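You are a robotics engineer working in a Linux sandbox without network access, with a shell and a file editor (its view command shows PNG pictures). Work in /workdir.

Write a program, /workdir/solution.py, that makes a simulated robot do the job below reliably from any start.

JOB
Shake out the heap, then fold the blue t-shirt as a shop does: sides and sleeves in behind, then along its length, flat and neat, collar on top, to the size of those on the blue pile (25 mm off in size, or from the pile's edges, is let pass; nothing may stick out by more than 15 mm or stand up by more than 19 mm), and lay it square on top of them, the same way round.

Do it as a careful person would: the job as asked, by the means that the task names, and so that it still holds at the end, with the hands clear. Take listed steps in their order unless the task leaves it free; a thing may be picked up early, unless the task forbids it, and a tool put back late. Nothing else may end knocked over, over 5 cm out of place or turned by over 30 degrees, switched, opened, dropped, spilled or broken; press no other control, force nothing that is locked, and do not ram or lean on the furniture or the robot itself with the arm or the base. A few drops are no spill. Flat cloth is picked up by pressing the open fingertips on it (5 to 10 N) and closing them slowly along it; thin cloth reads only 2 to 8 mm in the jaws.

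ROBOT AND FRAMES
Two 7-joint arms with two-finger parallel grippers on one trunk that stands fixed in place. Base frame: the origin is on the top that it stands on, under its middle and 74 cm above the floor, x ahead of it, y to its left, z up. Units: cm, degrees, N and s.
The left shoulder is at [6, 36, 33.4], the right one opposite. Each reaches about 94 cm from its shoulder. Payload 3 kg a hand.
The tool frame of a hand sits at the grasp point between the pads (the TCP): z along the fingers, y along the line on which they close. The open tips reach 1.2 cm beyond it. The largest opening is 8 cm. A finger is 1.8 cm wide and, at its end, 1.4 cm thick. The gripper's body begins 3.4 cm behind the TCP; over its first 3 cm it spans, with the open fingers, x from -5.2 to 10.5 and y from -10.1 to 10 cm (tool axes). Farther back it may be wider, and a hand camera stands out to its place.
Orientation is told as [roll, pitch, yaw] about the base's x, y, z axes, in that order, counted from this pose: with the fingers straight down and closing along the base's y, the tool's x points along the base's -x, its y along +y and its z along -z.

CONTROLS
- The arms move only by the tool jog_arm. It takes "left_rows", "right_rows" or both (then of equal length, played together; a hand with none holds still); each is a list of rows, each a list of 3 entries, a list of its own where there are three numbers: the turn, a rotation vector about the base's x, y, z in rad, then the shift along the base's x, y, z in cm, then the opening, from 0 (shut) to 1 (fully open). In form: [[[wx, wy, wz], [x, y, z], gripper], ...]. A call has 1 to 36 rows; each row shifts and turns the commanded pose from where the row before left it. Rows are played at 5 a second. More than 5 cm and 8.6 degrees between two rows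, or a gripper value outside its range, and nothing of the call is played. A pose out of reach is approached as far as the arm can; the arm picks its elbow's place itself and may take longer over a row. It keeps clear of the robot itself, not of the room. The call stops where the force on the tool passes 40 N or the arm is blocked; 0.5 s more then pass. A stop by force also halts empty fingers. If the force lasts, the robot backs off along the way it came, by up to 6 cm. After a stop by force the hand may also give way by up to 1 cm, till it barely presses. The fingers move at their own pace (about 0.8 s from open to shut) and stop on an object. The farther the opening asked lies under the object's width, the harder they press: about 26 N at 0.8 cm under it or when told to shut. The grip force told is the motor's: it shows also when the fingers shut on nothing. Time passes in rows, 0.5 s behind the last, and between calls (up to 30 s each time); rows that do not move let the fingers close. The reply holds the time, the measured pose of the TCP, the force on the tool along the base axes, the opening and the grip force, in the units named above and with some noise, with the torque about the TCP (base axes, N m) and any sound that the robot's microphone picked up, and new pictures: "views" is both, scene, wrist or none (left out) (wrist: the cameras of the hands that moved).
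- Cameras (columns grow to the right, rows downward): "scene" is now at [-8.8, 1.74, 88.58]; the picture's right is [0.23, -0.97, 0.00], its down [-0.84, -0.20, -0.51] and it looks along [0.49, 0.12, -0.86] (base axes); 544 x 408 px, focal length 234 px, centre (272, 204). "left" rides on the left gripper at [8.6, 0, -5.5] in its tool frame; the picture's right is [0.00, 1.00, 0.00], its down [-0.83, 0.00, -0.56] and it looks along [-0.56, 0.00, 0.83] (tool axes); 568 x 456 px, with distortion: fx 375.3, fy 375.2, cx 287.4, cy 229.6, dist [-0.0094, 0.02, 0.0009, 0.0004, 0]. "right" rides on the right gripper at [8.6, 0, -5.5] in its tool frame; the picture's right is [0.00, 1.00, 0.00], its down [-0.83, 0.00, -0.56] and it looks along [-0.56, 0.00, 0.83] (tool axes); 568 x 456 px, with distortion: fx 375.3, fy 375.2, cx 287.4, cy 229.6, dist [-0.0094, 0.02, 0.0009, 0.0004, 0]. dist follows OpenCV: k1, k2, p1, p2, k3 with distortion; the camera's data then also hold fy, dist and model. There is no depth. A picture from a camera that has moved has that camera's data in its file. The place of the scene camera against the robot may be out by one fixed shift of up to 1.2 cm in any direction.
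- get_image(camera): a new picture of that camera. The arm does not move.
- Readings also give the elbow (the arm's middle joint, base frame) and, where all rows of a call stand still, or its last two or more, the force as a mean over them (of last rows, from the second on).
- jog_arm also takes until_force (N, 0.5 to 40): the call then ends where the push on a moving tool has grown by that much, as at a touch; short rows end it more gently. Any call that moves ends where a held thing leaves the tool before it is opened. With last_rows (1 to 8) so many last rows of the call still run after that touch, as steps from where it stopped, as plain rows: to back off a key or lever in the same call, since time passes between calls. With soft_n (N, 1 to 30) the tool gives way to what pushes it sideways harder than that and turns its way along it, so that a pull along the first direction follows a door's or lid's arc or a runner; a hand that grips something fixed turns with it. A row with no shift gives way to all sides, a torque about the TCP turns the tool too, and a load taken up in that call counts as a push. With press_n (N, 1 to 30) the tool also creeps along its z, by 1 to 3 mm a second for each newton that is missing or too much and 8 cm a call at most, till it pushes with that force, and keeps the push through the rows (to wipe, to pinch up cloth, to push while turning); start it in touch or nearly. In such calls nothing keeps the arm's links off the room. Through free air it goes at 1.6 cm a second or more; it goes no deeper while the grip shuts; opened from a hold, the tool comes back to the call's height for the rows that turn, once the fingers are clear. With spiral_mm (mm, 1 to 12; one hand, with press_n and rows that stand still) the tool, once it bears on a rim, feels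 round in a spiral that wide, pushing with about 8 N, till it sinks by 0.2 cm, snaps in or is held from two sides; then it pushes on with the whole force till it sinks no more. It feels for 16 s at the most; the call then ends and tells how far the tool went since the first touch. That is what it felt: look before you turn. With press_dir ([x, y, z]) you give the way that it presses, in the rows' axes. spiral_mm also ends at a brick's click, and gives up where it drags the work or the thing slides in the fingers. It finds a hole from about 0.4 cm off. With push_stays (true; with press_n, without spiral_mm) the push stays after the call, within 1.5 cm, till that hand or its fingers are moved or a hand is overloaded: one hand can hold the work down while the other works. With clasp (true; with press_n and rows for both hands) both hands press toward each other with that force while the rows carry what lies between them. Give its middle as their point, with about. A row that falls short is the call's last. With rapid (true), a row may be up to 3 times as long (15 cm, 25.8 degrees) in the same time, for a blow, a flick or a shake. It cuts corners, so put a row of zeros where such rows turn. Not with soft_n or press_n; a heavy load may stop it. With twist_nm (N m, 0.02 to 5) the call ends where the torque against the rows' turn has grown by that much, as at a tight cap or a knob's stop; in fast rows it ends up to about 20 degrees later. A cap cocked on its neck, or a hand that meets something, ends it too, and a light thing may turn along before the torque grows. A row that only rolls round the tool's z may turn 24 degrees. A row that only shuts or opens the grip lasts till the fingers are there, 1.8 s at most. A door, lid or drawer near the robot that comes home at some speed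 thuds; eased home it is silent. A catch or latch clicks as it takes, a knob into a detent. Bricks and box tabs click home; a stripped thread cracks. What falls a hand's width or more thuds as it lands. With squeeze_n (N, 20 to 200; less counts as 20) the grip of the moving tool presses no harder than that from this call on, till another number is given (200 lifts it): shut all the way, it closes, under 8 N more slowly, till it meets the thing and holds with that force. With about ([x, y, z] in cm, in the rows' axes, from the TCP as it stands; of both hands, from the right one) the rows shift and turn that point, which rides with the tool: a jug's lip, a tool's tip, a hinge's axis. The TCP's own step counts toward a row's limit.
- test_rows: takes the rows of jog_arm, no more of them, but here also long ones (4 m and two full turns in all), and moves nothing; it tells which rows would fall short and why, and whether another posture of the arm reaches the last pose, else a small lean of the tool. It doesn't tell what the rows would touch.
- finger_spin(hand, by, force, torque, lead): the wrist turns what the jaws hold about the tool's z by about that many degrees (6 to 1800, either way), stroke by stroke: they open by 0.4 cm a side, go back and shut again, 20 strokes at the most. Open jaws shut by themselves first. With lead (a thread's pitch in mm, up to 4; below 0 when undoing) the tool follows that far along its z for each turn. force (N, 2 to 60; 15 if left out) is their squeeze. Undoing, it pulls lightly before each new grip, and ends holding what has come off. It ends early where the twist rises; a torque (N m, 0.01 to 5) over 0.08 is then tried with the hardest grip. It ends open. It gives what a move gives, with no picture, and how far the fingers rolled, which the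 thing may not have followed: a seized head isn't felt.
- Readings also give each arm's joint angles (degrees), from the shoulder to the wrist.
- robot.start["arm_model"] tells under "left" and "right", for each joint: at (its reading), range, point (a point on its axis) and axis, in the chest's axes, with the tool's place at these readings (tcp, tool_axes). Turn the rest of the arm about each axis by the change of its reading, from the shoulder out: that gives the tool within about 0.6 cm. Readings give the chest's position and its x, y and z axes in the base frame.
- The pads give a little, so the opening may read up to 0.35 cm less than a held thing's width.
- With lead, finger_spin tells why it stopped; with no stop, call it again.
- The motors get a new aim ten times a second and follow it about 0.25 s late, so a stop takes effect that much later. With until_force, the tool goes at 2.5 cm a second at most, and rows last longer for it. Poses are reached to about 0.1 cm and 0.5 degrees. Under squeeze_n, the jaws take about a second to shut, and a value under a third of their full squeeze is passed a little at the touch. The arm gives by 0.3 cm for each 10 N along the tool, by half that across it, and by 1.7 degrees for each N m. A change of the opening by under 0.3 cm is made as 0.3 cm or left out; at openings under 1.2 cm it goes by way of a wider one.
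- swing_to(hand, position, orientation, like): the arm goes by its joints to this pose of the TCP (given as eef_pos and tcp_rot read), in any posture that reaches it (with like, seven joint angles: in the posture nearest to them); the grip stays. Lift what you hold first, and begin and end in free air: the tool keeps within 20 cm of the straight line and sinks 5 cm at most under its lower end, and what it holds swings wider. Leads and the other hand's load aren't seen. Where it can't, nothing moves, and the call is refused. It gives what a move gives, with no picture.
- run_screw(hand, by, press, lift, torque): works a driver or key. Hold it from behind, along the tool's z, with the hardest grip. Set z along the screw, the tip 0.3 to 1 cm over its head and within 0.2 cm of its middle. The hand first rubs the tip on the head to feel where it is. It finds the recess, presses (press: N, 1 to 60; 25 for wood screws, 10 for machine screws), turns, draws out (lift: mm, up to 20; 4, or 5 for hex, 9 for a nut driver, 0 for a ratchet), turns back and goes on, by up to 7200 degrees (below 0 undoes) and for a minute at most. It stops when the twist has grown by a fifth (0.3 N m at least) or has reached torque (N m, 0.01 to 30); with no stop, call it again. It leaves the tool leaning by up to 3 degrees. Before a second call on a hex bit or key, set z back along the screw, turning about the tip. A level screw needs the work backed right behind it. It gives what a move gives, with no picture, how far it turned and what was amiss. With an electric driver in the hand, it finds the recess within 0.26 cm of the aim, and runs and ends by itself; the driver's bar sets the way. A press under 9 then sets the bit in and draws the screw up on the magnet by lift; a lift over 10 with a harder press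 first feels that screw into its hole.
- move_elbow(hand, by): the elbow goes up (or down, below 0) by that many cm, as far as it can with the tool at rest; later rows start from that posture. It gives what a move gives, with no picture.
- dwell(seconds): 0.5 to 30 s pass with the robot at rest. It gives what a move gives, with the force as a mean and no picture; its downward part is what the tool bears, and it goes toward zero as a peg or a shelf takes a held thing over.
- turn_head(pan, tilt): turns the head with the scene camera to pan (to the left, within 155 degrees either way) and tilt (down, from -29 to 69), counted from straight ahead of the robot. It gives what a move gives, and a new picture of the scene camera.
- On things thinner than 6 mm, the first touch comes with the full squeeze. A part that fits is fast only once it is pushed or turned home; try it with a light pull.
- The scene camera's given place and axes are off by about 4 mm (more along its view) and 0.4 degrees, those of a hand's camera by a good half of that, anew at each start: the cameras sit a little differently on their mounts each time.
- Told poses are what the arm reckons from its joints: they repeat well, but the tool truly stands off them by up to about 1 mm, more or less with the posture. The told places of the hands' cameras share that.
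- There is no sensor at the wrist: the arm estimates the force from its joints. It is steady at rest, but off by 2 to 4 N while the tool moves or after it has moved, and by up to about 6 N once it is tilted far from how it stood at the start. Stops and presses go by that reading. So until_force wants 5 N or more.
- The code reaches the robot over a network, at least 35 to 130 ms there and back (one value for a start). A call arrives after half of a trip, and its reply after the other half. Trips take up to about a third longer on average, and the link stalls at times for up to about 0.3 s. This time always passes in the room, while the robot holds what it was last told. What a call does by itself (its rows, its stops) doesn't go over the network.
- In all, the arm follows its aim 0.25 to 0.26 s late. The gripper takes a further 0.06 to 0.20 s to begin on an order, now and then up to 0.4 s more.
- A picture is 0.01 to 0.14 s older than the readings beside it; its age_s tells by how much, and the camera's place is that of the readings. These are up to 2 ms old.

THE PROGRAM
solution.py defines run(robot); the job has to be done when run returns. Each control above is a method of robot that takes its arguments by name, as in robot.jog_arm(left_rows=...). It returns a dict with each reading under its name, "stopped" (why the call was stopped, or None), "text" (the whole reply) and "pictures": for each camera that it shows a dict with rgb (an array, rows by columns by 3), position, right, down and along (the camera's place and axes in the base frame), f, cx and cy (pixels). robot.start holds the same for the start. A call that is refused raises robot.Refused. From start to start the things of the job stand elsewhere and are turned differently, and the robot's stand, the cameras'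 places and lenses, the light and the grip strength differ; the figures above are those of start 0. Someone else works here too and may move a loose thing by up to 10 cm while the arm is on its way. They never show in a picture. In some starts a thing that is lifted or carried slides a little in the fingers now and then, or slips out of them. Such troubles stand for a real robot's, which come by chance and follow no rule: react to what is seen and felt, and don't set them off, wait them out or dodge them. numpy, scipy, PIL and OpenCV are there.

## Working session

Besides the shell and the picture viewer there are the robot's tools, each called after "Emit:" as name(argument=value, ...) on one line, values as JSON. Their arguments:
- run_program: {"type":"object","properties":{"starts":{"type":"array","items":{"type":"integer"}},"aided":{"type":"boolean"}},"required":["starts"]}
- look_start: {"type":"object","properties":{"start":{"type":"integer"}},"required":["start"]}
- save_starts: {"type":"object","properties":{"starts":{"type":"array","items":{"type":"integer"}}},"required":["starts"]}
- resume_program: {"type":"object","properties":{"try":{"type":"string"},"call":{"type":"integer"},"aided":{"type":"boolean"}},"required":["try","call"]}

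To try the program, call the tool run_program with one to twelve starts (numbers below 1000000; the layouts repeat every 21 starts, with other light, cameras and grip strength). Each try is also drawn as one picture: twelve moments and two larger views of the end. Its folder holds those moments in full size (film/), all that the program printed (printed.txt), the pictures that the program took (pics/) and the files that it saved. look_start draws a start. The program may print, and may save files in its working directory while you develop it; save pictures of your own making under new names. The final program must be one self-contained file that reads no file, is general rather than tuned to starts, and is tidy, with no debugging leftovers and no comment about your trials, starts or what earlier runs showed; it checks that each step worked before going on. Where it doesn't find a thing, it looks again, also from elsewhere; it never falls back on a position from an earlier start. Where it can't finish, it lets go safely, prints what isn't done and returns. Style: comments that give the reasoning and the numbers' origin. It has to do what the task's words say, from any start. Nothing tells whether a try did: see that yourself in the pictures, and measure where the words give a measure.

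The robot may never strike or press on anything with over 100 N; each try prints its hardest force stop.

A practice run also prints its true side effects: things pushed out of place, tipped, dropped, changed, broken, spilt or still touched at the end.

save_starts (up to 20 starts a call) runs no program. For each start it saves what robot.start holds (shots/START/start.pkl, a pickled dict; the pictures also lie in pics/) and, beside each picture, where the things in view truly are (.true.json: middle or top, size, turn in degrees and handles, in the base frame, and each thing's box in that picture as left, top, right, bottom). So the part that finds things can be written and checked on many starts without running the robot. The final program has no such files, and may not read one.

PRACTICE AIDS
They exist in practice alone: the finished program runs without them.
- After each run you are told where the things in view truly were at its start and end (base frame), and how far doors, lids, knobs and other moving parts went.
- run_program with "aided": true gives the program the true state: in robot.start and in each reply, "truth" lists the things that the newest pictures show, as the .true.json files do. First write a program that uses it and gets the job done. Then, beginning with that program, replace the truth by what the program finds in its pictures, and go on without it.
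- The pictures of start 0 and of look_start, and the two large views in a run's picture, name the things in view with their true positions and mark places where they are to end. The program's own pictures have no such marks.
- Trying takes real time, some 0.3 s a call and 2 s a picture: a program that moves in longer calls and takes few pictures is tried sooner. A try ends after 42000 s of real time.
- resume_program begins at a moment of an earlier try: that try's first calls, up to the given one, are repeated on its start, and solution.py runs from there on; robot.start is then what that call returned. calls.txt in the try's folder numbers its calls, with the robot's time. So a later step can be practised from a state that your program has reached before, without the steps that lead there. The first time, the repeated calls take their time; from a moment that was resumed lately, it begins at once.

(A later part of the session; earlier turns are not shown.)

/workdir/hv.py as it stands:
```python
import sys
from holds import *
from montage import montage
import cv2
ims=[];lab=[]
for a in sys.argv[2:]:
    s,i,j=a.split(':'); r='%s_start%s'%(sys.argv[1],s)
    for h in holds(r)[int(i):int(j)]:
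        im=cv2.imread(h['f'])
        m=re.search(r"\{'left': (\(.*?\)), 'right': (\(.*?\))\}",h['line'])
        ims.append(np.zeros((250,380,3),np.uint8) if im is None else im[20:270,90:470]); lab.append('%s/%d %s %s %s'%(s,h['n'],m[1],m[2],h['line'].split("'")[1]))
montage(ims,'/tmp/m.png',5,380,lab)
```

```bash
cd /workdir; cat src/c_pile.py; cat t/dry_s.py; cat t/cls.py; cat t/allholds.py; cat t/sub.py
```

```text
# ---------------------------------------------------------------- the pile

def find_pile(bot):
    """The pile is the blue thing that fills its rectangle. Look closely at what the head sees,
    then along the table."""
    seen = View(bot.state['pictures']['scene'], PILE_TOP).things()
    places = sorted((MAP[thing].mean(0) for thing in seen), key=lambda p: -p[1])
    for x, y in places + [(36, y) for y in (60, 35, 10, -15)]:
        at = np.array([np.clip(x, 30, 42), y])
        view = look(bot, at, PILE_TOP)
        for thing in view.things():
            pile = Rect.around(MAP[thing], 0)
            full = thing.sum() * CELL ** 2 > 0.88 * pile.length * pile.width  # the collar's notch is 5 %
            whole = np.linalg.norm(pile.centre - at) < 14 and 22 < pile.width < pile.length < 42
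            ink = pile.local(MAP[thing & view.ink])
            if full and whole and len(ink):
                if np.median(ink[:, 0]) < 0:  # the print lies in the half away from the collar
                    raise Failed('the pile lies with its collars away from the robot')
                bot.pile, bot.outline = pile, outline(thing, pile)
                return
    raise Failed('the pile was not found')


def outline(thing, pile):
    """48 points round a thing's edge, in the pile's axes."""
    edge = pile.local(MAP[thing & ~ndi.binary_erosion(thing)])
    return edge[np.argsort(heading(edge.T))[np.linspace(0, len(edge) - 1, 48).astype(int)]]


def fit_outline(cloth, edge, guess):
    """The pile's pose within 12 cm and 30 degrees of the guess that lays the points of its edge
    on the cloth's outline, and the misfit from 0 to 1. The errors are capped, so cloth that
    touches the pile or a hidden stretch of edge does not draw the fit aside."""
    depth = (ndi.distance_transform_edt(cloth) - ndi.distance_transform_edt(~cloth)) * CELL
    a, b = guess.length / 2, guess.width / 2
    inner = [(x, y) for x in np.linspace(6 - a, a - 2, 4) for y in np.linspace(2 - b, b - 2, 4)]
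    x, y = np.vstack([edge, inner]).T
    best = np.r_[guess.centre, guess.angle]
    for reach, cap in ((12, 3), (2, 1.5), (0.5, 0.8)):
        steps = np.linspace(-reach, reach, 13)
        poses = best + np.stack(np.meshgrid(steps, steps, 2.5 * steps), -1).reshape(-1, 3)
        cos, sin = unit(poses[:, 2:])
        places = np.array([poses[:, :1] + cos * x - sin * y, poses[:, 1:2] + sin * x + cos * y])
        error = ndi.map_coordinates(depth, (MAP[0, 0, :, None, None] - places) / CELL, order=1, mode='nearest')
        error[:, len(edge):] = np.minimum(error[:, len(edge):], 0)
        misfit = np.minimum(np.abs(error), cap).mean(1) / cap
        best = poses[misfit.argmin()]
    return guess.moved(best[:2], best[2]), misfit.min()


def see_pile(bot, z):
    """Measure where the pile is now; look from other places if its outline does not fit."""
    fits = []
    for shift in ((0, 0), (0, 12), (0, -12)):
        fits.append(fit_outline(look(bot, bot.pile.centre + shift, z).cloth, bot.outline, bot.pile))
        bot.pile, misfit = min(fits, key=lambda fit: fit[1])
        if misfit < 0.5:
            return
    if misfit > 0.65:
        raise Failed('the pile is not where it should be')


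# The pile is slid by the left hand's open fingers, flat against one face. A pose is (x, y, angle).
# A push is (face, ahead, aside, turn): face is the way it goes, counted from the pile's u.
# A board pushed at a spot beside its middle turns by spot * way / r^2, where r is how far from the
# middle it bears on the table. While that spot lies between the fingers, it follows the hand.
BEARING = 260  # r^2: between 150 for a board that bears all over and 450 for one on its corners
SLANT = 0.2  # aside over ahead; more, and the fingers would slide along the face
END_TURN = 1.35  # degrees a cm; the shirts overhang the board's ends, and sharper turns twist them on it


def offset(x, y, angle, ahead, aside):
    cos, sin = unit(angle)
    return x + ahead * cos - aside * sin, y + ahead * sin + aside * cos


def slid(pose, push, t=1.0):
    """The pile's pose after that share of the push."""
    (x, y, angle), (face, ahead, aside, turn) = pose, push
    return (*offset(x, y, angle + face + turn * t / 2, ahead * t, aside * t), angle + turn * t)


def halves(pile, face):
    """How far from the middle the fingers meet a face, and half the face's length. They meet the
    collar end between the collar's tips, and the folded end at its bulge."""
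    a, b = pile.length / 2, pile.width / 2
    return np.where(face % 180, b, np.where(face % 360, a + 0.9, a - 0.4)), np.where(face % 180, a - 0.5, b)


def possible(pile, face, ahead, aside, turn):
    """The nearest push that the pile follows. The fingers, 5.4 cm to each side, both meet the face
    till they are half way to its corner, and the push may act 3.5 cm farther out."""
    depth, width = halves(pile, face)
    aside, most = np.clip(aside, -SLANT * ahead, SLANT * ahead), (width / 2 + 3.5) * ahead
    turn = np.clip(turn, *(np.degrees((s * most - depth * aside) / BEARING) for s in (-1, 1)))
    turn = np.where(face % 180, turn, np.clip(turn, -END_TURN * ahead, END_TURN * ahead))
    return np.array([face, ahead, aside, turn])


def fingers(pile, pose, push, t, gap=0):
    """Where the TCP is during the push, and the way it pushes. The fingertips stand 2 cm ahead of it."""
    (x, y, angle), (face, ahead, aside, turn) = slid(pose, push, t), push
    depth, width = halves(pile, face)
    spot = np.clip(-(BEARING * np.radians(turn) + depth * aside) / ahead, -width / 2, width / 2)
    return (*offset(x, y, angle + face, -depth - gap - 2, spot), angle + face)


def clear(bot, pose, push, least_y):
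    """Whether the pile has room for the push, and the arm can do it."""
    pile, (foot_x, foot_y), ok = bot.pile, bot.arm['left'].shoulder[:2], True

    def room(x, y, angle):
        """The middle keeps 10 cm inside the far edge and within reach, and the edges left of least_y
        and off the left arm's foot, which is 9.5 cm in radius."""
        along, aside = offset(0, 0, -angle, foot_x - x, foot_y - y)
        foot = np.hypot(np.maximum(abs(along) - pile.length / 2, 0), np.maximum(abs(aside) - pile.width / 2, 0))
        cos, sin = abs(unit(angle))
        right = y - sin * pile.length / 2 - cos * pile.width / 2
        return np.minimum.reduce([47 - x, x - 27, 68 - y, right - least_y, foot - 10.8])

    needed = min(0, room(*pile.centre, pile.angle) - 0.2)
    for t in np.linspace(0, 1, 6):
        x, y, way = fingers(pile, pose, push, t)
        wrist = np.hypot(*offset(x - foot_x, y - foot_y, way, -13, 0))
        outward = abs(nearest_angle(way - heading((x - foot_x, y - foot_y)), 0, 360)) < 50  # twists the forearm
        ok = ok & (27 < wrist) & (wrist < 70) & ~outward & (y > least_y + 10) & (room(*slid(pose, push, t)) > needed)
    x, y, _ = slid(pose, push)
    return ok & ((x > 33) | (y > 45))  # close before the arm's foot, the hand could not get behind it again


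def miss(pose, goal):
    """How far a pose is off, in cm; 3 degrees shift the pile's corners by about 1 cm."""
    return np.sqrt((pose[0] - goal.centre[0]) ** 2 + (pose[1] - goal.centre[1]) ** 2 + (pose[2] - goal.angle) ** 2 / 9)


def next_push(bot, goal, least_y, care):
    """Try all series of up to four pushes, the last aimed at the goal and the others from a fixed
    choice, and give the first push of the best series; None where it is best to leave the pile be.
    A push costs 1, a little more if it is long or, as the last, turns sharply. Each cm left over
    costs care, and no push is counted on to come nearer than 0.8 cm."""
    pile = bot.pile
    face, ahead, slant, bend = (a.ravel() for a in np.meshgrid(
        (0, 90, 180, 270), (2, 4, 7, 10, 13, 17, 21, 26, 32, 39), (-0.17, 0, 0.17), (-2.6, -1.3, 0, 1.3, 2.6)))
    choice = np.unique(possible(pile, face, ahead, slant * ahead, bend * ahead), axis=1)
    poses, cost, first = np.r_[pile.centre, pile.angle][:, None], np.ones(1), None
    least, best = care * miss(poses, goal)[0], None
    for number in range(1, 5):
        x, y, angle = poses
        way, middle = goal.centre[:, None] - [x, y], (angle + goal.angle) / 2
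        face = 90 * np.round((heading(way) - middle) / 90)
        ahead, aside = offset(0, 0, -middle - face, *way)
        last = possible(pile, face, np.maximum(ahead, 0.3), aside, goal.angle - angle)
        total = cost + (last[1] + 10 * abs(last[3]) / last[1]) / 60 + care * np.maximum(miss(slid(poses, last), goal), 0.8)
        total[~clear(bot, poses, last, least_y)] = np.inf
        if total.min(initial=np.inf) < least:
            least, best = total.min(), (last if first is None else first)[:, total.argmin()]
        if number == 4 or least < number + 1 + 0.8 * care:  # no longer series can be better
            break
        i, k = np.nonzero(clear(bot, poses[:, :, None], choice[:, None], least_y))
        first = choice[:, k] if first is None else first[:, i]
        poses, cost = np.array(slid(poses[:, i], choice[:, k])), cost[i] + 1 + choice[1, k] / 60
        order = np.argsort(cost)  # of the ways to the same 1.5 cm and 4 degrees, keep the cheapest
        keep = order[np.unique(np.round(poses[:, order].T / [1.5, 1.5, 4]) @ [1e6, 1e3, 1], return_index=True)[1]]
        poses, cost, first = poses[:, keep], cost[keep], first[:, keep]
    return best


def slide_pile(bot, push):
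    pile, foot = bot.pile, bot.arm['left'].shoulder[:2]
    pose = (*pile.centre, pile.angle)

    def hand(t, gap, z):
        # Leant by 38 degrees, the gripper's body stays off the shirts, and at z = 1.7 the fingertips
        # bear on the board. Higher up, the hand stands out from the shoulder so as not to fold the arm.
        *p, way = fingers(pile, pose, push, t, gap)
        wrist = p - 13 * unit(way) - foot
        out = max(0, 23 + 0.7 * z - np.linalg.norm(wrist))
        return np.r_[p + out * unit(heading(p - foot)), z], tool(way - 182, *38 * unit(way)), 1

    slide = [hand(t, 0, 1.7) for t in np.linspace(0, 1, 9)]
    away = [hand(1, 2.5, 2), hand(1, 3.5, 10), hand(1, 3.5, 17)]
    bot.move(left=hand(0, 4, 17), ease=False, **FAST)
    bot.prepare(ease=False, left=[hand(0, 3.5, 1.7)] + slide + away)
    for gap in (3.5, 7):  # a corner of the board may stand out from under the shirts
        bot.move(left=hand(0, gap, 8), ease=False)
        if not bot.move(left=hand(0, gap, 1.7), ease=False, step=1, touch=True, until_force=10):
            break
    else:
        raise Failed('something lies where the fingers should go down')
    for t, part in ((0.5, slide), (1, away)):  # half way is the best guess if the push is cut short
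        *centre, angle = slid(pose, push, t)
        bot.pile = pile.moved(centre, angle)
        bot.move(left=part, ease=False, step=1.5 if part is slide else 4.8)


def steer(bot, goal, least_y, z, care):
    """Push and look till another push is not worth while. Gives how far the pile is off then.
    Each push shifts the shirts a little on their board, so the later ones must gain more."""
    mishaps = 0
    for pushes in range(10):
        push = next_push(bot, goal, least_y, care if pushes < 6 else min(care, 1))
        if push is None or mishaps > 2:
            break
        try:
            slide_pile(bot, push)
        except Failed as why:
            print('A push went wrong:', why)
            withdraw(bot)
            mishaps += 1
        see_pile(bot, z)
    return miss((*bot.pile.centre, bot.pile.angle), goal)


def fetch_pile(bot, fold):
    """Bring the pile in line with the folded shirt, collar end toward it; the shirt follows the
    hands, so a few cm do not matter. The gap of 8 cm leaves room for the hands, and for the shirt's
    lower half to straighten before it meets the pile. Much nearer than x = 40, the right arm
    would meet the left one over the pile."""
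    see_pile(bot, PILE_TOP)
    bot.home = bot.pile
    x, y = fold.centre
    goal = bot.pile.moved((np.clip(x, 42, 44), y + 8 + bot.pile.length / 2), 90)
    if steer(bot, goal, y + 3, PILE_TOP, care=0.7) > 6:
        raise Failed('the pile could not be brought to the shirt')


def return_pile(bot, z):
    if steer(bot, bot.home, -12, z, care=2) > 3.5:  # the board may be 1.5 cm farther off than the shirts
        raise Failed('the pile is not back in its place')
    bot.home = None
import sys,time,pickle,copy; sys.path.insert(0,'/workdir')
import numpy as np, cv2, solution as core
from solution import both,Rect,MAP,heading,HANDS
from mock import Mock
np.set_printoptions(precision=1,suppress=True,linewidth=200)
Rect.__repr__=lambda s:'Rect(%.1f %.1f a=%.1f %.1fx%.1f)'%(*s.centre,s.angle,s.length,s.width)
W={'shirt':None,'ink':None,'pile':None,'hangs':[]}
def disc(c,r): return np.linalg.norm(MAP-c,axis=2)<r
def box(r): return r.outside(MAP)<0
def spike(a,b,w=8):
    a,b=np.array(a,float),np.array(b,float); r=Rect(a,heading(b-a)); q=r.local(MAP); L=np.linalg.norm(b-a)
    return (q[...,0]>0)&(np.abs(q[...,1])<w*(1-q[...,0]/L))
def fake(picture,points):
    p=W['pile']; cloth=box(p); ink=box(Rect(p.at(8,0),p.angle,13,15))
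    if W['shirt'] is not None: cloth=cloth|W['shirt']
    if W['ink'] is not None: ink=ink|W['ink']
    return cloth,ink
core.cloth_and_ink=fake
def before(name,f):
    g=getattr(core,name)
    def w(bot,*a,**k):
        if not QUIET: print('==',name,a if name in('push','take_lowest','change_corner') else '')
        m.stage=name; f(bot,*a,**k); return g(bot,*a,**k)
    setattr(core,name,w)
def after(name,f):
    g=getattr(core,name)
    def w(bot,*a,**k):
        r=g(bot,*a,**k); f(bot,*a,**k); return r
    setattr(core,name,w)
def S(shirt,ink=None): W['shirt'],W['ink']=shirt,ink
before('pick_up',lambda b:S(disc((43,10),9)|spike((43,10),TIP)))
before('take_lowest',lambda b,h:S(spike((46,-25),(47,3)) if h=='right' else spike((46,10),(48,-20))))
before('change_corner',lambda b,h,t,d:S(disc((40,0),12)|spike((40,0),(52,13) if t[0]>0 else (24,-9) if h=='right' else (31,13))))
before('hold_up',lambda b:W.update(now=W['hangs'].pop(0)))
before('lay_face_up',lambda b:0)
before("fold_sides",lambda b:S(box(Rect((42,-6),90,58,30)),box(Rect((30,-10),90,2.5,14))))
before('see_strip',lambda b:S(box(Rect((40,-8),90,68,27)),box(Rect((40,-16),90,13,15))))
before('fold_length',lambda b,t:0)
before('see_packet',lambda b,t:S(box(Rect((40,-18.3),90,33.5,27))))
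before('draw_onto_pile',lambda b,p:0)
before('check_stack',lambda b,p:S(None))
before('clear_pile',lambda b:0)
before('slide_pile',lambda b,p:0)
def pushed(b,f):
    p=b.pile; W['pile']=p.moved(p.centre+RNG.normal(0,NOISE,2),p.angle+RNG.normal(0,3*NOISE)); print('   push',f,'->',W['pile'])
after('slide_pile',pushed)
H={'diagonal':(78,[2,8,16,43,43,42,39,37,31,22],0),'mirrored':(78,[2,8,16,43,43,42,39,37,31,22][::-1],0),'sleeves':(68,[6,11,50,50,50,49,49,48,48,5],.04),'sleeves-':(68,[6,11,50,50,50,49,49,48,48,5],0),'side':(58,[40,41,43,46,47,49,52,67,64,54],.04),'side-':(58,[40,41,43,46,47,49,52,67,64,54],0),'other':(45,[60]*10,0),'short':(68,[26]*10,0),'tangled':(68,[20]*10,0),'left':(58,[54,64,67,52,49,47,46,43,41,40],0)}
_widen=core.widen
core.widen=lambda b,span,**k:_widen(b,min(span,H[W['now']][0]) if span>70 else span,**k)
def outline(bot):
    s,d,i=H[W['now']]; return np.interp(np.arange(101),np.arange(5,100,10),d),i
core.hanging_outline=outline
FL=[]
core.flare=lambda b:FL.pop(0) if FL else 0
class M(Mock):
    def jog_arm(s,**k):
        import io,contextlib
        f=io.StringIO()
        with contextlib.redirect_stdout(f): r=Mock.jog_arm(s,**k)
        for l in f.getvalue().splitlines(): print(s.stage if QUIET else '',l)
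        return r
def go(home,hangs,shot=0,tip=(29,17),quiet=True,noise=0,seed=0):
    global m,QUIET,TIP,NOISE,RNG
    QUIET,TIP,NOISE,RNG=quiet,tip,noise,np.random.default_rng(seed)
    W.update(pile=Rect(*home,35.2,27.5),hangs=list(hangs),shirt=None,ink=None)
    m=M(pickle.load(open('/workdir/shots/%d/start.pkl'%shot,'rb')),quiet); m.stage='start'
    t=time.process_time(); core.run(m); print('  home',home,'end',W['pile'],'t=%.0f cpu=%.0f'%(m.t,time.process_time()-t))
if __name__=='__main__':
    go(((35.1,51.9),1.7),['diagonal','side'],quiet=False)
import sys; sys.path.insert(0,'/workdir/t')
from hv import *
np.set_printoptions(precision=0,suppress=True,linewidth=200)
K={(0,2):'diagonal',(1,3):'diagonal',(2,0):'mirrored',(3,1):'mirrored',(3,2):'sleeves',(2,3):'sleeves',(0,3):'side',(1,2):'side',(3,0):'mside',(2,1):'mside'}
for h in H: h['k']=K.get(label(h),'other'); h['span']=h['L'][1]-h['R'][1]; h['p']=np.median(h['depth'][1:].reshape(10,10),axis=1)
if __name__=='__main__':
  for k in ('diagonal','mirrored','sleeves','side','mside','other'):
    S=[h for h in H if h['k']==k and h['run']>='018']
    P=np.array([h['p'] for h in S]); print(k,len(S)); 
    for q in (10,50,90): print('   ',q,np.percentile(P,q,axis=0),np.percentile([h['span'] for h in S],q).round())
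  for h in H:
    if h['k'] in('sleeves','mirrored') and h['run']>='018': print(h['k'],h['run'],h['p'],round(h['span']),h['depth'].max(),round(h['ink'],3))
import sys,re,glob,os,pickle; sys.path.insert(0,'/workdir'); sys.path.insert(0,'/workdir/t'); os.chdir('/workdir')
import numpy as np
from util import load
from lp import index
from see import Fake,hanging_outline,Failed
out=[]
for d in sorted(glob.glob('runs/0[12]*')):
    r=d[5:]
    if r<'017': continue
    L=open(d+'/log.txt').read()
    H=[]
    if os.path.exists(d+'/holds.pkl'): H=pickle.load(open(d+'/holds.pkl','rb'))
    elif '   pic' in L:
        I={x[0]:x[3] for x in index(r) if x[2]=='scene'}
        for l in L.split('\n'):
            m=re.match(r'(\d+) (\w+) t=([\d.]+) real=(\d+) L (\[.*?\]) .* R (\[.*?\]) ',l)
            if m: last=(int(m[1]),eval(m[5]),eval(m[6]))
            if l.startswith('   truth'): T=np.array(re.findall(r'-?\d+\.\d+',l)[:15],float).reshape(5,3)
            if l.startswith('--> hold_up') and I.get(last[0]): H.append(dict(n=last[0],L=last[1],R=last[2],T=T,line=l,f=I[last[0]]))
    for h in H:
        b=Fake({'pictures':{'scene':load(h['f'])},'left_eef_pos':h['L'],'right_eef_pos':h['R']})
        try: h['depth'],h['ink']=hanging_outline(b)
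        except Failed: continue
        h['run']=r; out.append(h)
pickle.dump(out,open('/tmp/holds.pkl','wb')); print(len(out))
def sub(f,a,b):
    f='/workdir/src/'+{'a':'a_robot.py','b':'b_see.py','c':'c_pile.py','d':'d_cloth.py'}.get(f,f)
    s=open(f).read(); assert s.count(a)==1,(f,a,s.count(a)); open(f,'w').write(s.replace(a,b))
```

```bash
cd /workdir; cat t/hv.py; cat wd.py; ls runs | tail -5; ls runs/022* | head -30; grep -E "^(--> hold_up|PRINT|== change)" runs/022*/*/log.txt | cut -c1-170 | head -150
```

```text
import sys,pickle,re; sys.path.insert(0,'/workdir')
import numpy as np,cv2
from util import load
import core
H=pickle.load(open('/tmp/holds.pkl','rb'))
def label(h):
    d=[np.linalg.norm(h['T'][:4]-np.array(h[k]),axis=1) for k in 'LR']
    return tuple(int(x.argmin()) if x.min()<6.5 else -1 for x in d)
def rect(h):
    c=load(h['f']); L,R=np.array(h['L']),np.array(h['R'])
    Y,Z=np.meshgrid(np.arange(45,-45,-0.4),np.arange(76,-4,-0.4)); P=np.stack([0*Y+47,Y,Z],-1)
    from util import project
    uv=project(c,P).astype(np.float32); im=cv2.remap(c['rgb'][...,::-1],uv[...,0],uv[...,1],cv2.INTER_LINEAR)
    im=np.clip(255*(im/255.)**0.65,0,255).astype(np.uint8)
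    for k,p in enumerate(h['T']): cv2.putText(im,'0123n'[k],(int((45-p[1])/0.4)-4,int((76-p[2])/0.4)+4),0,0.45,(0,255,255) if p[0]<47 else (0,0,255),1)
    cv2.putText(im,'%s %s'%(h['run'].replace('_start','/'),label(h)),(2,12),0,0.42,(0,0,255),1)
    cv2.putText(im,re.search(r"\('([^']*)",h['line'])[1]+' %.0f'%(L[1]-R[1]),(2,195),0,0.45,(0,0,160),1)
    return im
def show(S,n=6):
    ims=[rect(h) for h in S]; ims+=[ims[0]*0]*(-len(ims)%n)
    cv2.imwrite('/tmp/m.png',np.vstack([np.hstack(ims[i:i+n]) for i in range(0,len(ims),n)]))
if __name__=='__main__':
    from collections import Counter
    print(Counter((label(h),re.search(r"\('([^']*)",h['line'])[1]) for h in H))
    show([h for h in H if eval(sys.argv[1])])
"""widths along strip / packet / stack: wd.py RUN..."""
import sys,re,glob,numpy as np
sys.path.insert(0,'t')
from util import load
from st import stage_pics
import core
from core import View,Rect,MAP,extent
np.set_printoptions(precision=1,suppress=True,linewidth=200)
def prof(pts,ang,ds,fromend=False):
    r=Rect((0,0),ang); q=r.local(pts); c=q[:,0].min(); out=[]
    for d in ds:
        try: out.append(extent(q,0,c+d))
        except Exception: out.append([np.nan]*2)
    return np.array(out),np.ptp(q[:,0])
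if __name__=='__main__':
 for run in sys.argv[1:]:
  for d in sorted(glob.glob('runs/%s_start*'%run)):
    r=d[5:]
    try: P=stage_pics(r)
    except Exception as e: continue
    if not P['stack']: continue
    L=open(d+'/log.txt').read()
    seg=L[:L.index('== check_stack')]; pile=[float(x) for x in re.findall(r'--> see_pile None \(Rect\(([-\d.]+) ([-\d.]+) a=([-\d.]+) ([\d.]+)x([\d.]+)',seg)[-1]]
    pile=Rect(pile[:2],*pile[2:])
    o=r[:3]+'/%-3s'%r[9:]
    for k,z,ds in (('strip',1,(6,10,20,33,50,64)),('packet',2,(6,10,20,30))):
        v=View(load(P[k]),z); t=v.things()
        t=[x for x in t if MAP[x].mean(0)[1]<20][0]
        e,ln=prof(MAP[t],90,ds); o+=' %s %s L%.1f'%(k,np.diff(e).ravel(),ln)
    v=View(load(P['stack']),6.3); t=max(v.things(),key=lambda t:(pile.outside(MAP[t])<0).sum()); q=pile.local(MAP[t])
    e=np.array([extent(q,0,a) for a in (-12,-6,4,14)])
    print(o,'| stack far',-e[:,0]-pile.width/2,'near',e[:,1]-pile.width/2,'ends',np.array([-q[:,0].min(),q[:,0].max()])-pile.length/2)
022_start31
022_start32
022_start36
022_start37
022_start39
runs/022_start22:
calls.txt
film
film.png
log.txt
pics
printed.txt
solution.py

runs/022_start23:
calls.txt
film
film.png
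log.txt
pics
printed.txt
solution.py

runs/022_start25:
calls.txt
film
film.png
log.txt
pics
printed.txt
solution.py

runs/022_start26:
calls.txt
filmgrep: runs/022*/*/log.txt: No such file or directory
```

```bash
cd /workdir; for d in runs/022_start*; do echo "# $d"; grep -E "^(--> hold_up|PRINT|== change|== take_l|== pick)" $d/log.txt | cut -c1-150; done | head -330
```

```text
# runs/022_start22
== pick_up
== take_lowest right
--> hold_up ('other', np.float64(31.0)) {'left': (0, 1.3), 'right': (2, 1.9)}
== change_corner right (-1, -0.6) 31.0
--> hold_up ('other', np.float64(48.5)) {'left': (0, 1.3), 'right': (1, 6.8)}
== change_corner left (-1, 0.6) 48.5
--> hold_up ('other', np.float64(41.0)) {'left': (2, 27.9), 'right': (1, 6.9)}
== change_corner right (-1, -0.6) 41.0
--> hold_up ('other', np.float64(29.0)) {'left': (2, 27.6), 'right': (0, 4.6)}
== change_corner left (-1, 0.6) 29.0
--> hold_up ('other', np.float64(51.0)) {'left': (3, 3.7), 'right': (0, 4.5)}
== change_corner right (-1, -0.6) 51.0
--> hold_up ('other', np.float64(45.0)) {'left': (3, 3.9), 'right': (2, 8.3)}
== change_corner left (-1, 0.6) 45.0
--> hold_up ('other', np.float64(39.5)) {'left': (0, 1.7), 'right': (2, 8.5)}
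== change_corner right (-1, -0.6) 39.5
--> hold_up ('other', np.float64(43.0)) {'left': (0, 1.8), 'right': (3, 16.8)}
== change_corner left (-1, 0.6) 43.0
--> hold_up ('other', np.float64(44.0)) {'left': (0, 1.9), 'right': (3, 16.8)}
== change_corner right (-1, -0.6) 44.0
PRINT CAP
# runs/022_start23
== pick_up
== take_lowest right
--> hold_up ('diagonal', np.float64(41.5)) {'left': (0, 2.1), 'right': (2, 2.2)}
== change_corner left (1, 0.35) 41.5
--> hold_up ('sleeves', np.float64(45.5)) {'left': (3, 0.3), 'right': (2, 2.1)}
== change_corner left (-1, 1) 45.5
--> hold_up ('diagonal', np.float64(39.5)) {'left': (0, 3.7), 'right': (2, 2.2)}
== change_corner right (1, 0.35) 39.5
--> hold_up ('side, front', np.float64(43.0)) {'left': (0, 3.7), 'right': (3, 1.8)}
PRINT flare 2.5
PRINT flare 3.25
PRINT flare 2.5
PRINT FLAW a corner sticks out at the side
PRINT FLAW the shirt did not fold cleanly along its length
PRINT FLAW the shirt did not fold cleanly along its length
PRINT FLAW the shirt sticks out over the pile
PRINT A push went wrong: stopped in row 16 (left hand): the force on the tool passed its limit at 40 N (the readings are from after the stop); the com
PRINT The shirt lies folded on the pile.
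# runs/022_start25
== pick_up
== take_lowest right
--> hold_up ('diagonal', np.float64(42.0)) {'left': (0, 3.5), 'right': (2, 2.3)}
== change_corner left (1, 0.35) 42.0
--> hold_up ('diagonal', np.float64(47.5)) {'left': (3, 1.6), 'right': (2, 2.2)}
== change_corner left (1, 0.35) 47.5
--> hold_up ('other', np.float64(46.5)) {'left': (0, 4.5), 'right': (2, 2.2)}
== change_corner right (-1, -0.6) 46.5
--> hold_up ('side, front', np.float64(43.0)) {'left': (0, 4.6), 'right': (3, 1.6)}
PRINT flare 3.25
PRINT flare 3.25
PRINT flare 3.25
PRINT FLAW a corner sticks out at the side
PRINT A push went wrong: stopped in row 27 (left hand): the force on the tool passed its limit at 40 N (the readings are from after the stop); the com
PRINT The shirt lies folded on the pile.
# runs/022_start26
== pick_up
== take_lowest right
--> hold_up ('diagonal', np.float64(43.5)) {'left': (0, 3.2), 'right': (2, 2.5)}
== change_corner left (1, 0.35) 43.5
--> hold_up ('sleeves', np.float64(48.0)) {'left': (3, 1.6), 'right': (2, 2.4)}
== change_corner left (-1, 1) 48.0
--> hold_up ('diagonal', np.float64(41.5)) {'left': (0, 3.5), 'right': (2, 2.5)}
== change_corner right (1, 0.35) 41.5
--> hold_up ('side, front', np.float64(45.0)) {'left': (0, 3.5), 'right': (3, 1.6)}
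PRINT flare 3.0
PRINT flare 1.25
PRINT The shirt lies folded on the pile.
# runs/022_start28
== pick_up
== take_lowest right
--> hold_up ('diagonal', np.float64(44.0)) {'left': (0, 3.5), 'right': (2, 1.8)}
== change_corner left (1, 0.35) 44.0
--> hold_up ('sleeves', np.float64(46.5)) {'left': (3, 2.1), 'right': (2, 1.7)}
== change_corner left (-1, 1) 46.5
--> hold_up ('diagonal', np.float64(40.0)) {'left': (0, 3.8), 'right': (2, 1.8)}
== change_corner right (1, 0.35) 40.0
--> hold_up ('side, front', np.float64(42.5)) {'left': (0, 3.6), 'right': (3, 1.9)}
PRINT flare 1.25
PRINT FLAW the print is not in the middle
PRINT FLAW the shirt did not fold cleanly along its length
PRINT FLAW the shirt did not fold cleanly along its length
PRINT FLAW the shirt sticks out over the pile
PRINT The shirt lies folded on the pile.
# runs/022_start29
== pick_up
== take_lowest right
--> hold_up ('diagonal', np.float64(42.0)) {'left': (0, 3.4), 'right': (2, 1.9)}
== change_corner left (1, 0.35) 42.0
--> hold_up ('other', np.float64(51.5)) {'left': (3, 1.6), 'right': (2, 2.0)}
== change_corner right (-1, -0.6) 51.5
--> hold_up ('mirrored', np.float64(44.5)) {'left': (3, 1.6), 'right': (1, 1.3)}
== change_corner right (-1, -0.6) 44.5
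--> hold_up ('sleeves', np.float64(44.0)) {'left': (3, 1.6), 'right': (2, 1.4)}
== change_corner left (-1, 1) 44.0
--> hold_up ('other', np.float64(36.0)) {'left': (0, 1.6), 'right': (2, 1.5)}
== change_corner right (-1, -0.6) 36.0
--> hold_up ('other', np.float64(35.5)) {'left': (0, 1.6), 'right': (1, 19.1)}
== change_corner left (-1, 0.6) 35.5
--> hold_up ('other', np.float64(36.5)) {'left': (0, 2.5), 'right': (1, 20.8)}
== change_corner right (-1, -0.6) 36.5
--> hold_up ('other', np.float64(28.0)) {'left': (0, 2.7), 'right': (2, 4.9)}
== change_corner left (-1, 0.6) 28.0
--> hold_up ('other', np.float64(39.0)) {'left': (1, 3.7), 'right': (2, 4.7)}
== change_corner right (-1, -0.6) 39.0
PRINT CAP
# runs/022_start30
== pick_up
== take_lowest right
--> hold_up ('sleeves', np.float64(49.5)) {'left': (3, 1.0), 'right': (2, 1.8)}
== change_corner left (-1, 1) 49.5
--> hold_up ('diagonal', np.float64(43.5)) {'left': (0, 3.0), 'right': (2, 1.9)}
== change_corner right (1, 0.35) 43.5
--> hold_up ('side, front', np.float64(46.5)) {'left': (0, 3.1), 'right': (3, 1.7)}
PRINT flare 1.0
PRINT FLAW the shirt did not fold cleanly along its length
PRINT FLAW the shirt did not fold cleanly along its length
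PRINT FLAW the shirt sticks out over the pile
PRINT The shirt lies folded on the pile.
# runs/022_start31
== pick_up
== take_lowest right
--> hold_up ('diagonal', np.float64(44.5)) {'left': (0, 3.3), 'right': (2, 1.4)}
== change_corner left (1, 0.35) 44.5
--> hold_up ('other', np.float64(51.0)) {'left': (3, 2.3), 'right': (2, 1.4)}
== change_corner right (-1, -0.6) 51.0
--> hold_up ('mirrored', np.float64(44.0)) {'left': (3, 2.3), 'right': (1, 1.6)}
== change_corner right (-1, -0.6) 44.0
--> hold_up ('sleeves', np.float64(43.0)) {'left': (3, 2.4), 'right': (2, 3.6)}
== change_corner left (-1, 1) 43.0
--> hold_up ('other', np.float64(34.5)) {'left': (0, 1.5), 'right': (2, 3.6)}
== change_corner right (-1, -0.6) 34.5
--> hold_up ('other', np.float64(36.0)) {'left': (0, 1.4), 'right': (1, 6.0)}
== change_corner left (-1, 0.6) 36.0
--> hold_up ('other', np.float64(34.0)) {'left': (0, 1.6), 'right': (1, 6.1)}
== change_corner right (-1, -0.6) 34.0
--> hold_up ('other', np.float64(25.0)) {'left': (0, 1.6), 'right': (2, 7.7)}
== change_corner left (-1, 0.6) 25.0
PRINT CAP
# runs/022_start32
== pick_up
== take_lowest right
--> hold_up ('diagonal', np.float64(43.5)) {'left': (0, 2.4), 'right': (2, 1.6)}
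== change_corner left (1, 0.35) 43.5
--> hold_up ('sleeves', np.float64(47.5)) {'left': (3, 0.9), 'right': (2, 1.6)}
== change_corner left (-1, 1) 47.5
--> hold_up ('diagonal', np.float64(42.0)) {'left': (0, 2.9), 'right': (2, 1.5)}
== change_corner right (1, 0.35) 42.0
--> hold_up ('side, front', np.float64(45.0)) {'left': (0, 3.0), 'right': (3, 1.3)}
PRINT flare 0.75
PRINT The shirt lies folded on the pile.
# runs/022_start36
== pick_up
== take_lowest right
--> hold_up ('diagonal', np.float64(43.5)) {'left': (0, 3.3), 'right': (2, 1.4)}
== change_corner left (1, 0.35) 43.5
--> hold_up ('sleeves', np.float64(49.5)) {'left': (3, 1.4), 'right': (2, 1.3)}
== change_corner left (-1, 1) 49.5
--> hold_up ('diagonal', np.float64(42.5)) {'left': (0, 2.5), 'right': (2, 1.3)}
== change_corner right (1, 0.35) 42.5
--> hold_up ('side, front', np.float64(45.5)) {'left': (0, 2.5), 'right': (3, 0.3)}
PRINT flare 0.25
PRINT The shirt lies folded on the pile.
# runs/022_start37
== pick_up
== take_lowest right
--> hold_up ('diagonal', np.float64(42.5)) {'left': (0, 2.6), 'right': (2, 2.7)}
== change_corner left (1, 0.35) 42.5
--> hold_up ('diagonal', np.float64(50.0)) {'left': (3, 1.6), 'right': (2, 2.7)}
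== change_corner left (1, 0.35) 50.0
--> hold_up ('other', np.float64(47.0)) {'left': (0, 4.3), 'right': (2, 2.6)}
== change_corner right (-1, -0.6) 47.0
--> hold_up ('side, front', np.float64(40.0)) {'left': (0, 4.3), 'right': (3, 3.5)}
PRINT flare 3.75
PRINT flare 4.75
PRINT flare 4.75
PRINT FLAW a corner sticks out at the side
PRINT FLAW the shirt did not fold cleanly along its length
PRINT FLAW the shirt did not fold cleanly along its length
PRINT FLAW the shirt sticks out over the pile
PRINT FLAW the shirt is not square on the pile
PRINT The shirt lies folded on the pile.
# runs/022_start39
== pick_up
== take_lowest right
--> hold_up ('sleeves', np.float64(49.0)) {'left': (3, 1.5), 'right': (2, 1.5)}
== change_corner left (-1, 1) 49.0
--> hold_up ('diagonal', np.float64(45.0)) {'left': (0, 3.0), 'right': (2, 1.5)}
== change_corner right (1, 0.35) 45.0
--> hold_up ('side, front', np.float64(46.5)) {'left': (0, 2.9), 'right': (3, 1.0)}
PRINT flare 1.25
PRINT FLAW the shirt sticks out over the pile
PRINT The shirt lies folded on the pile.
```

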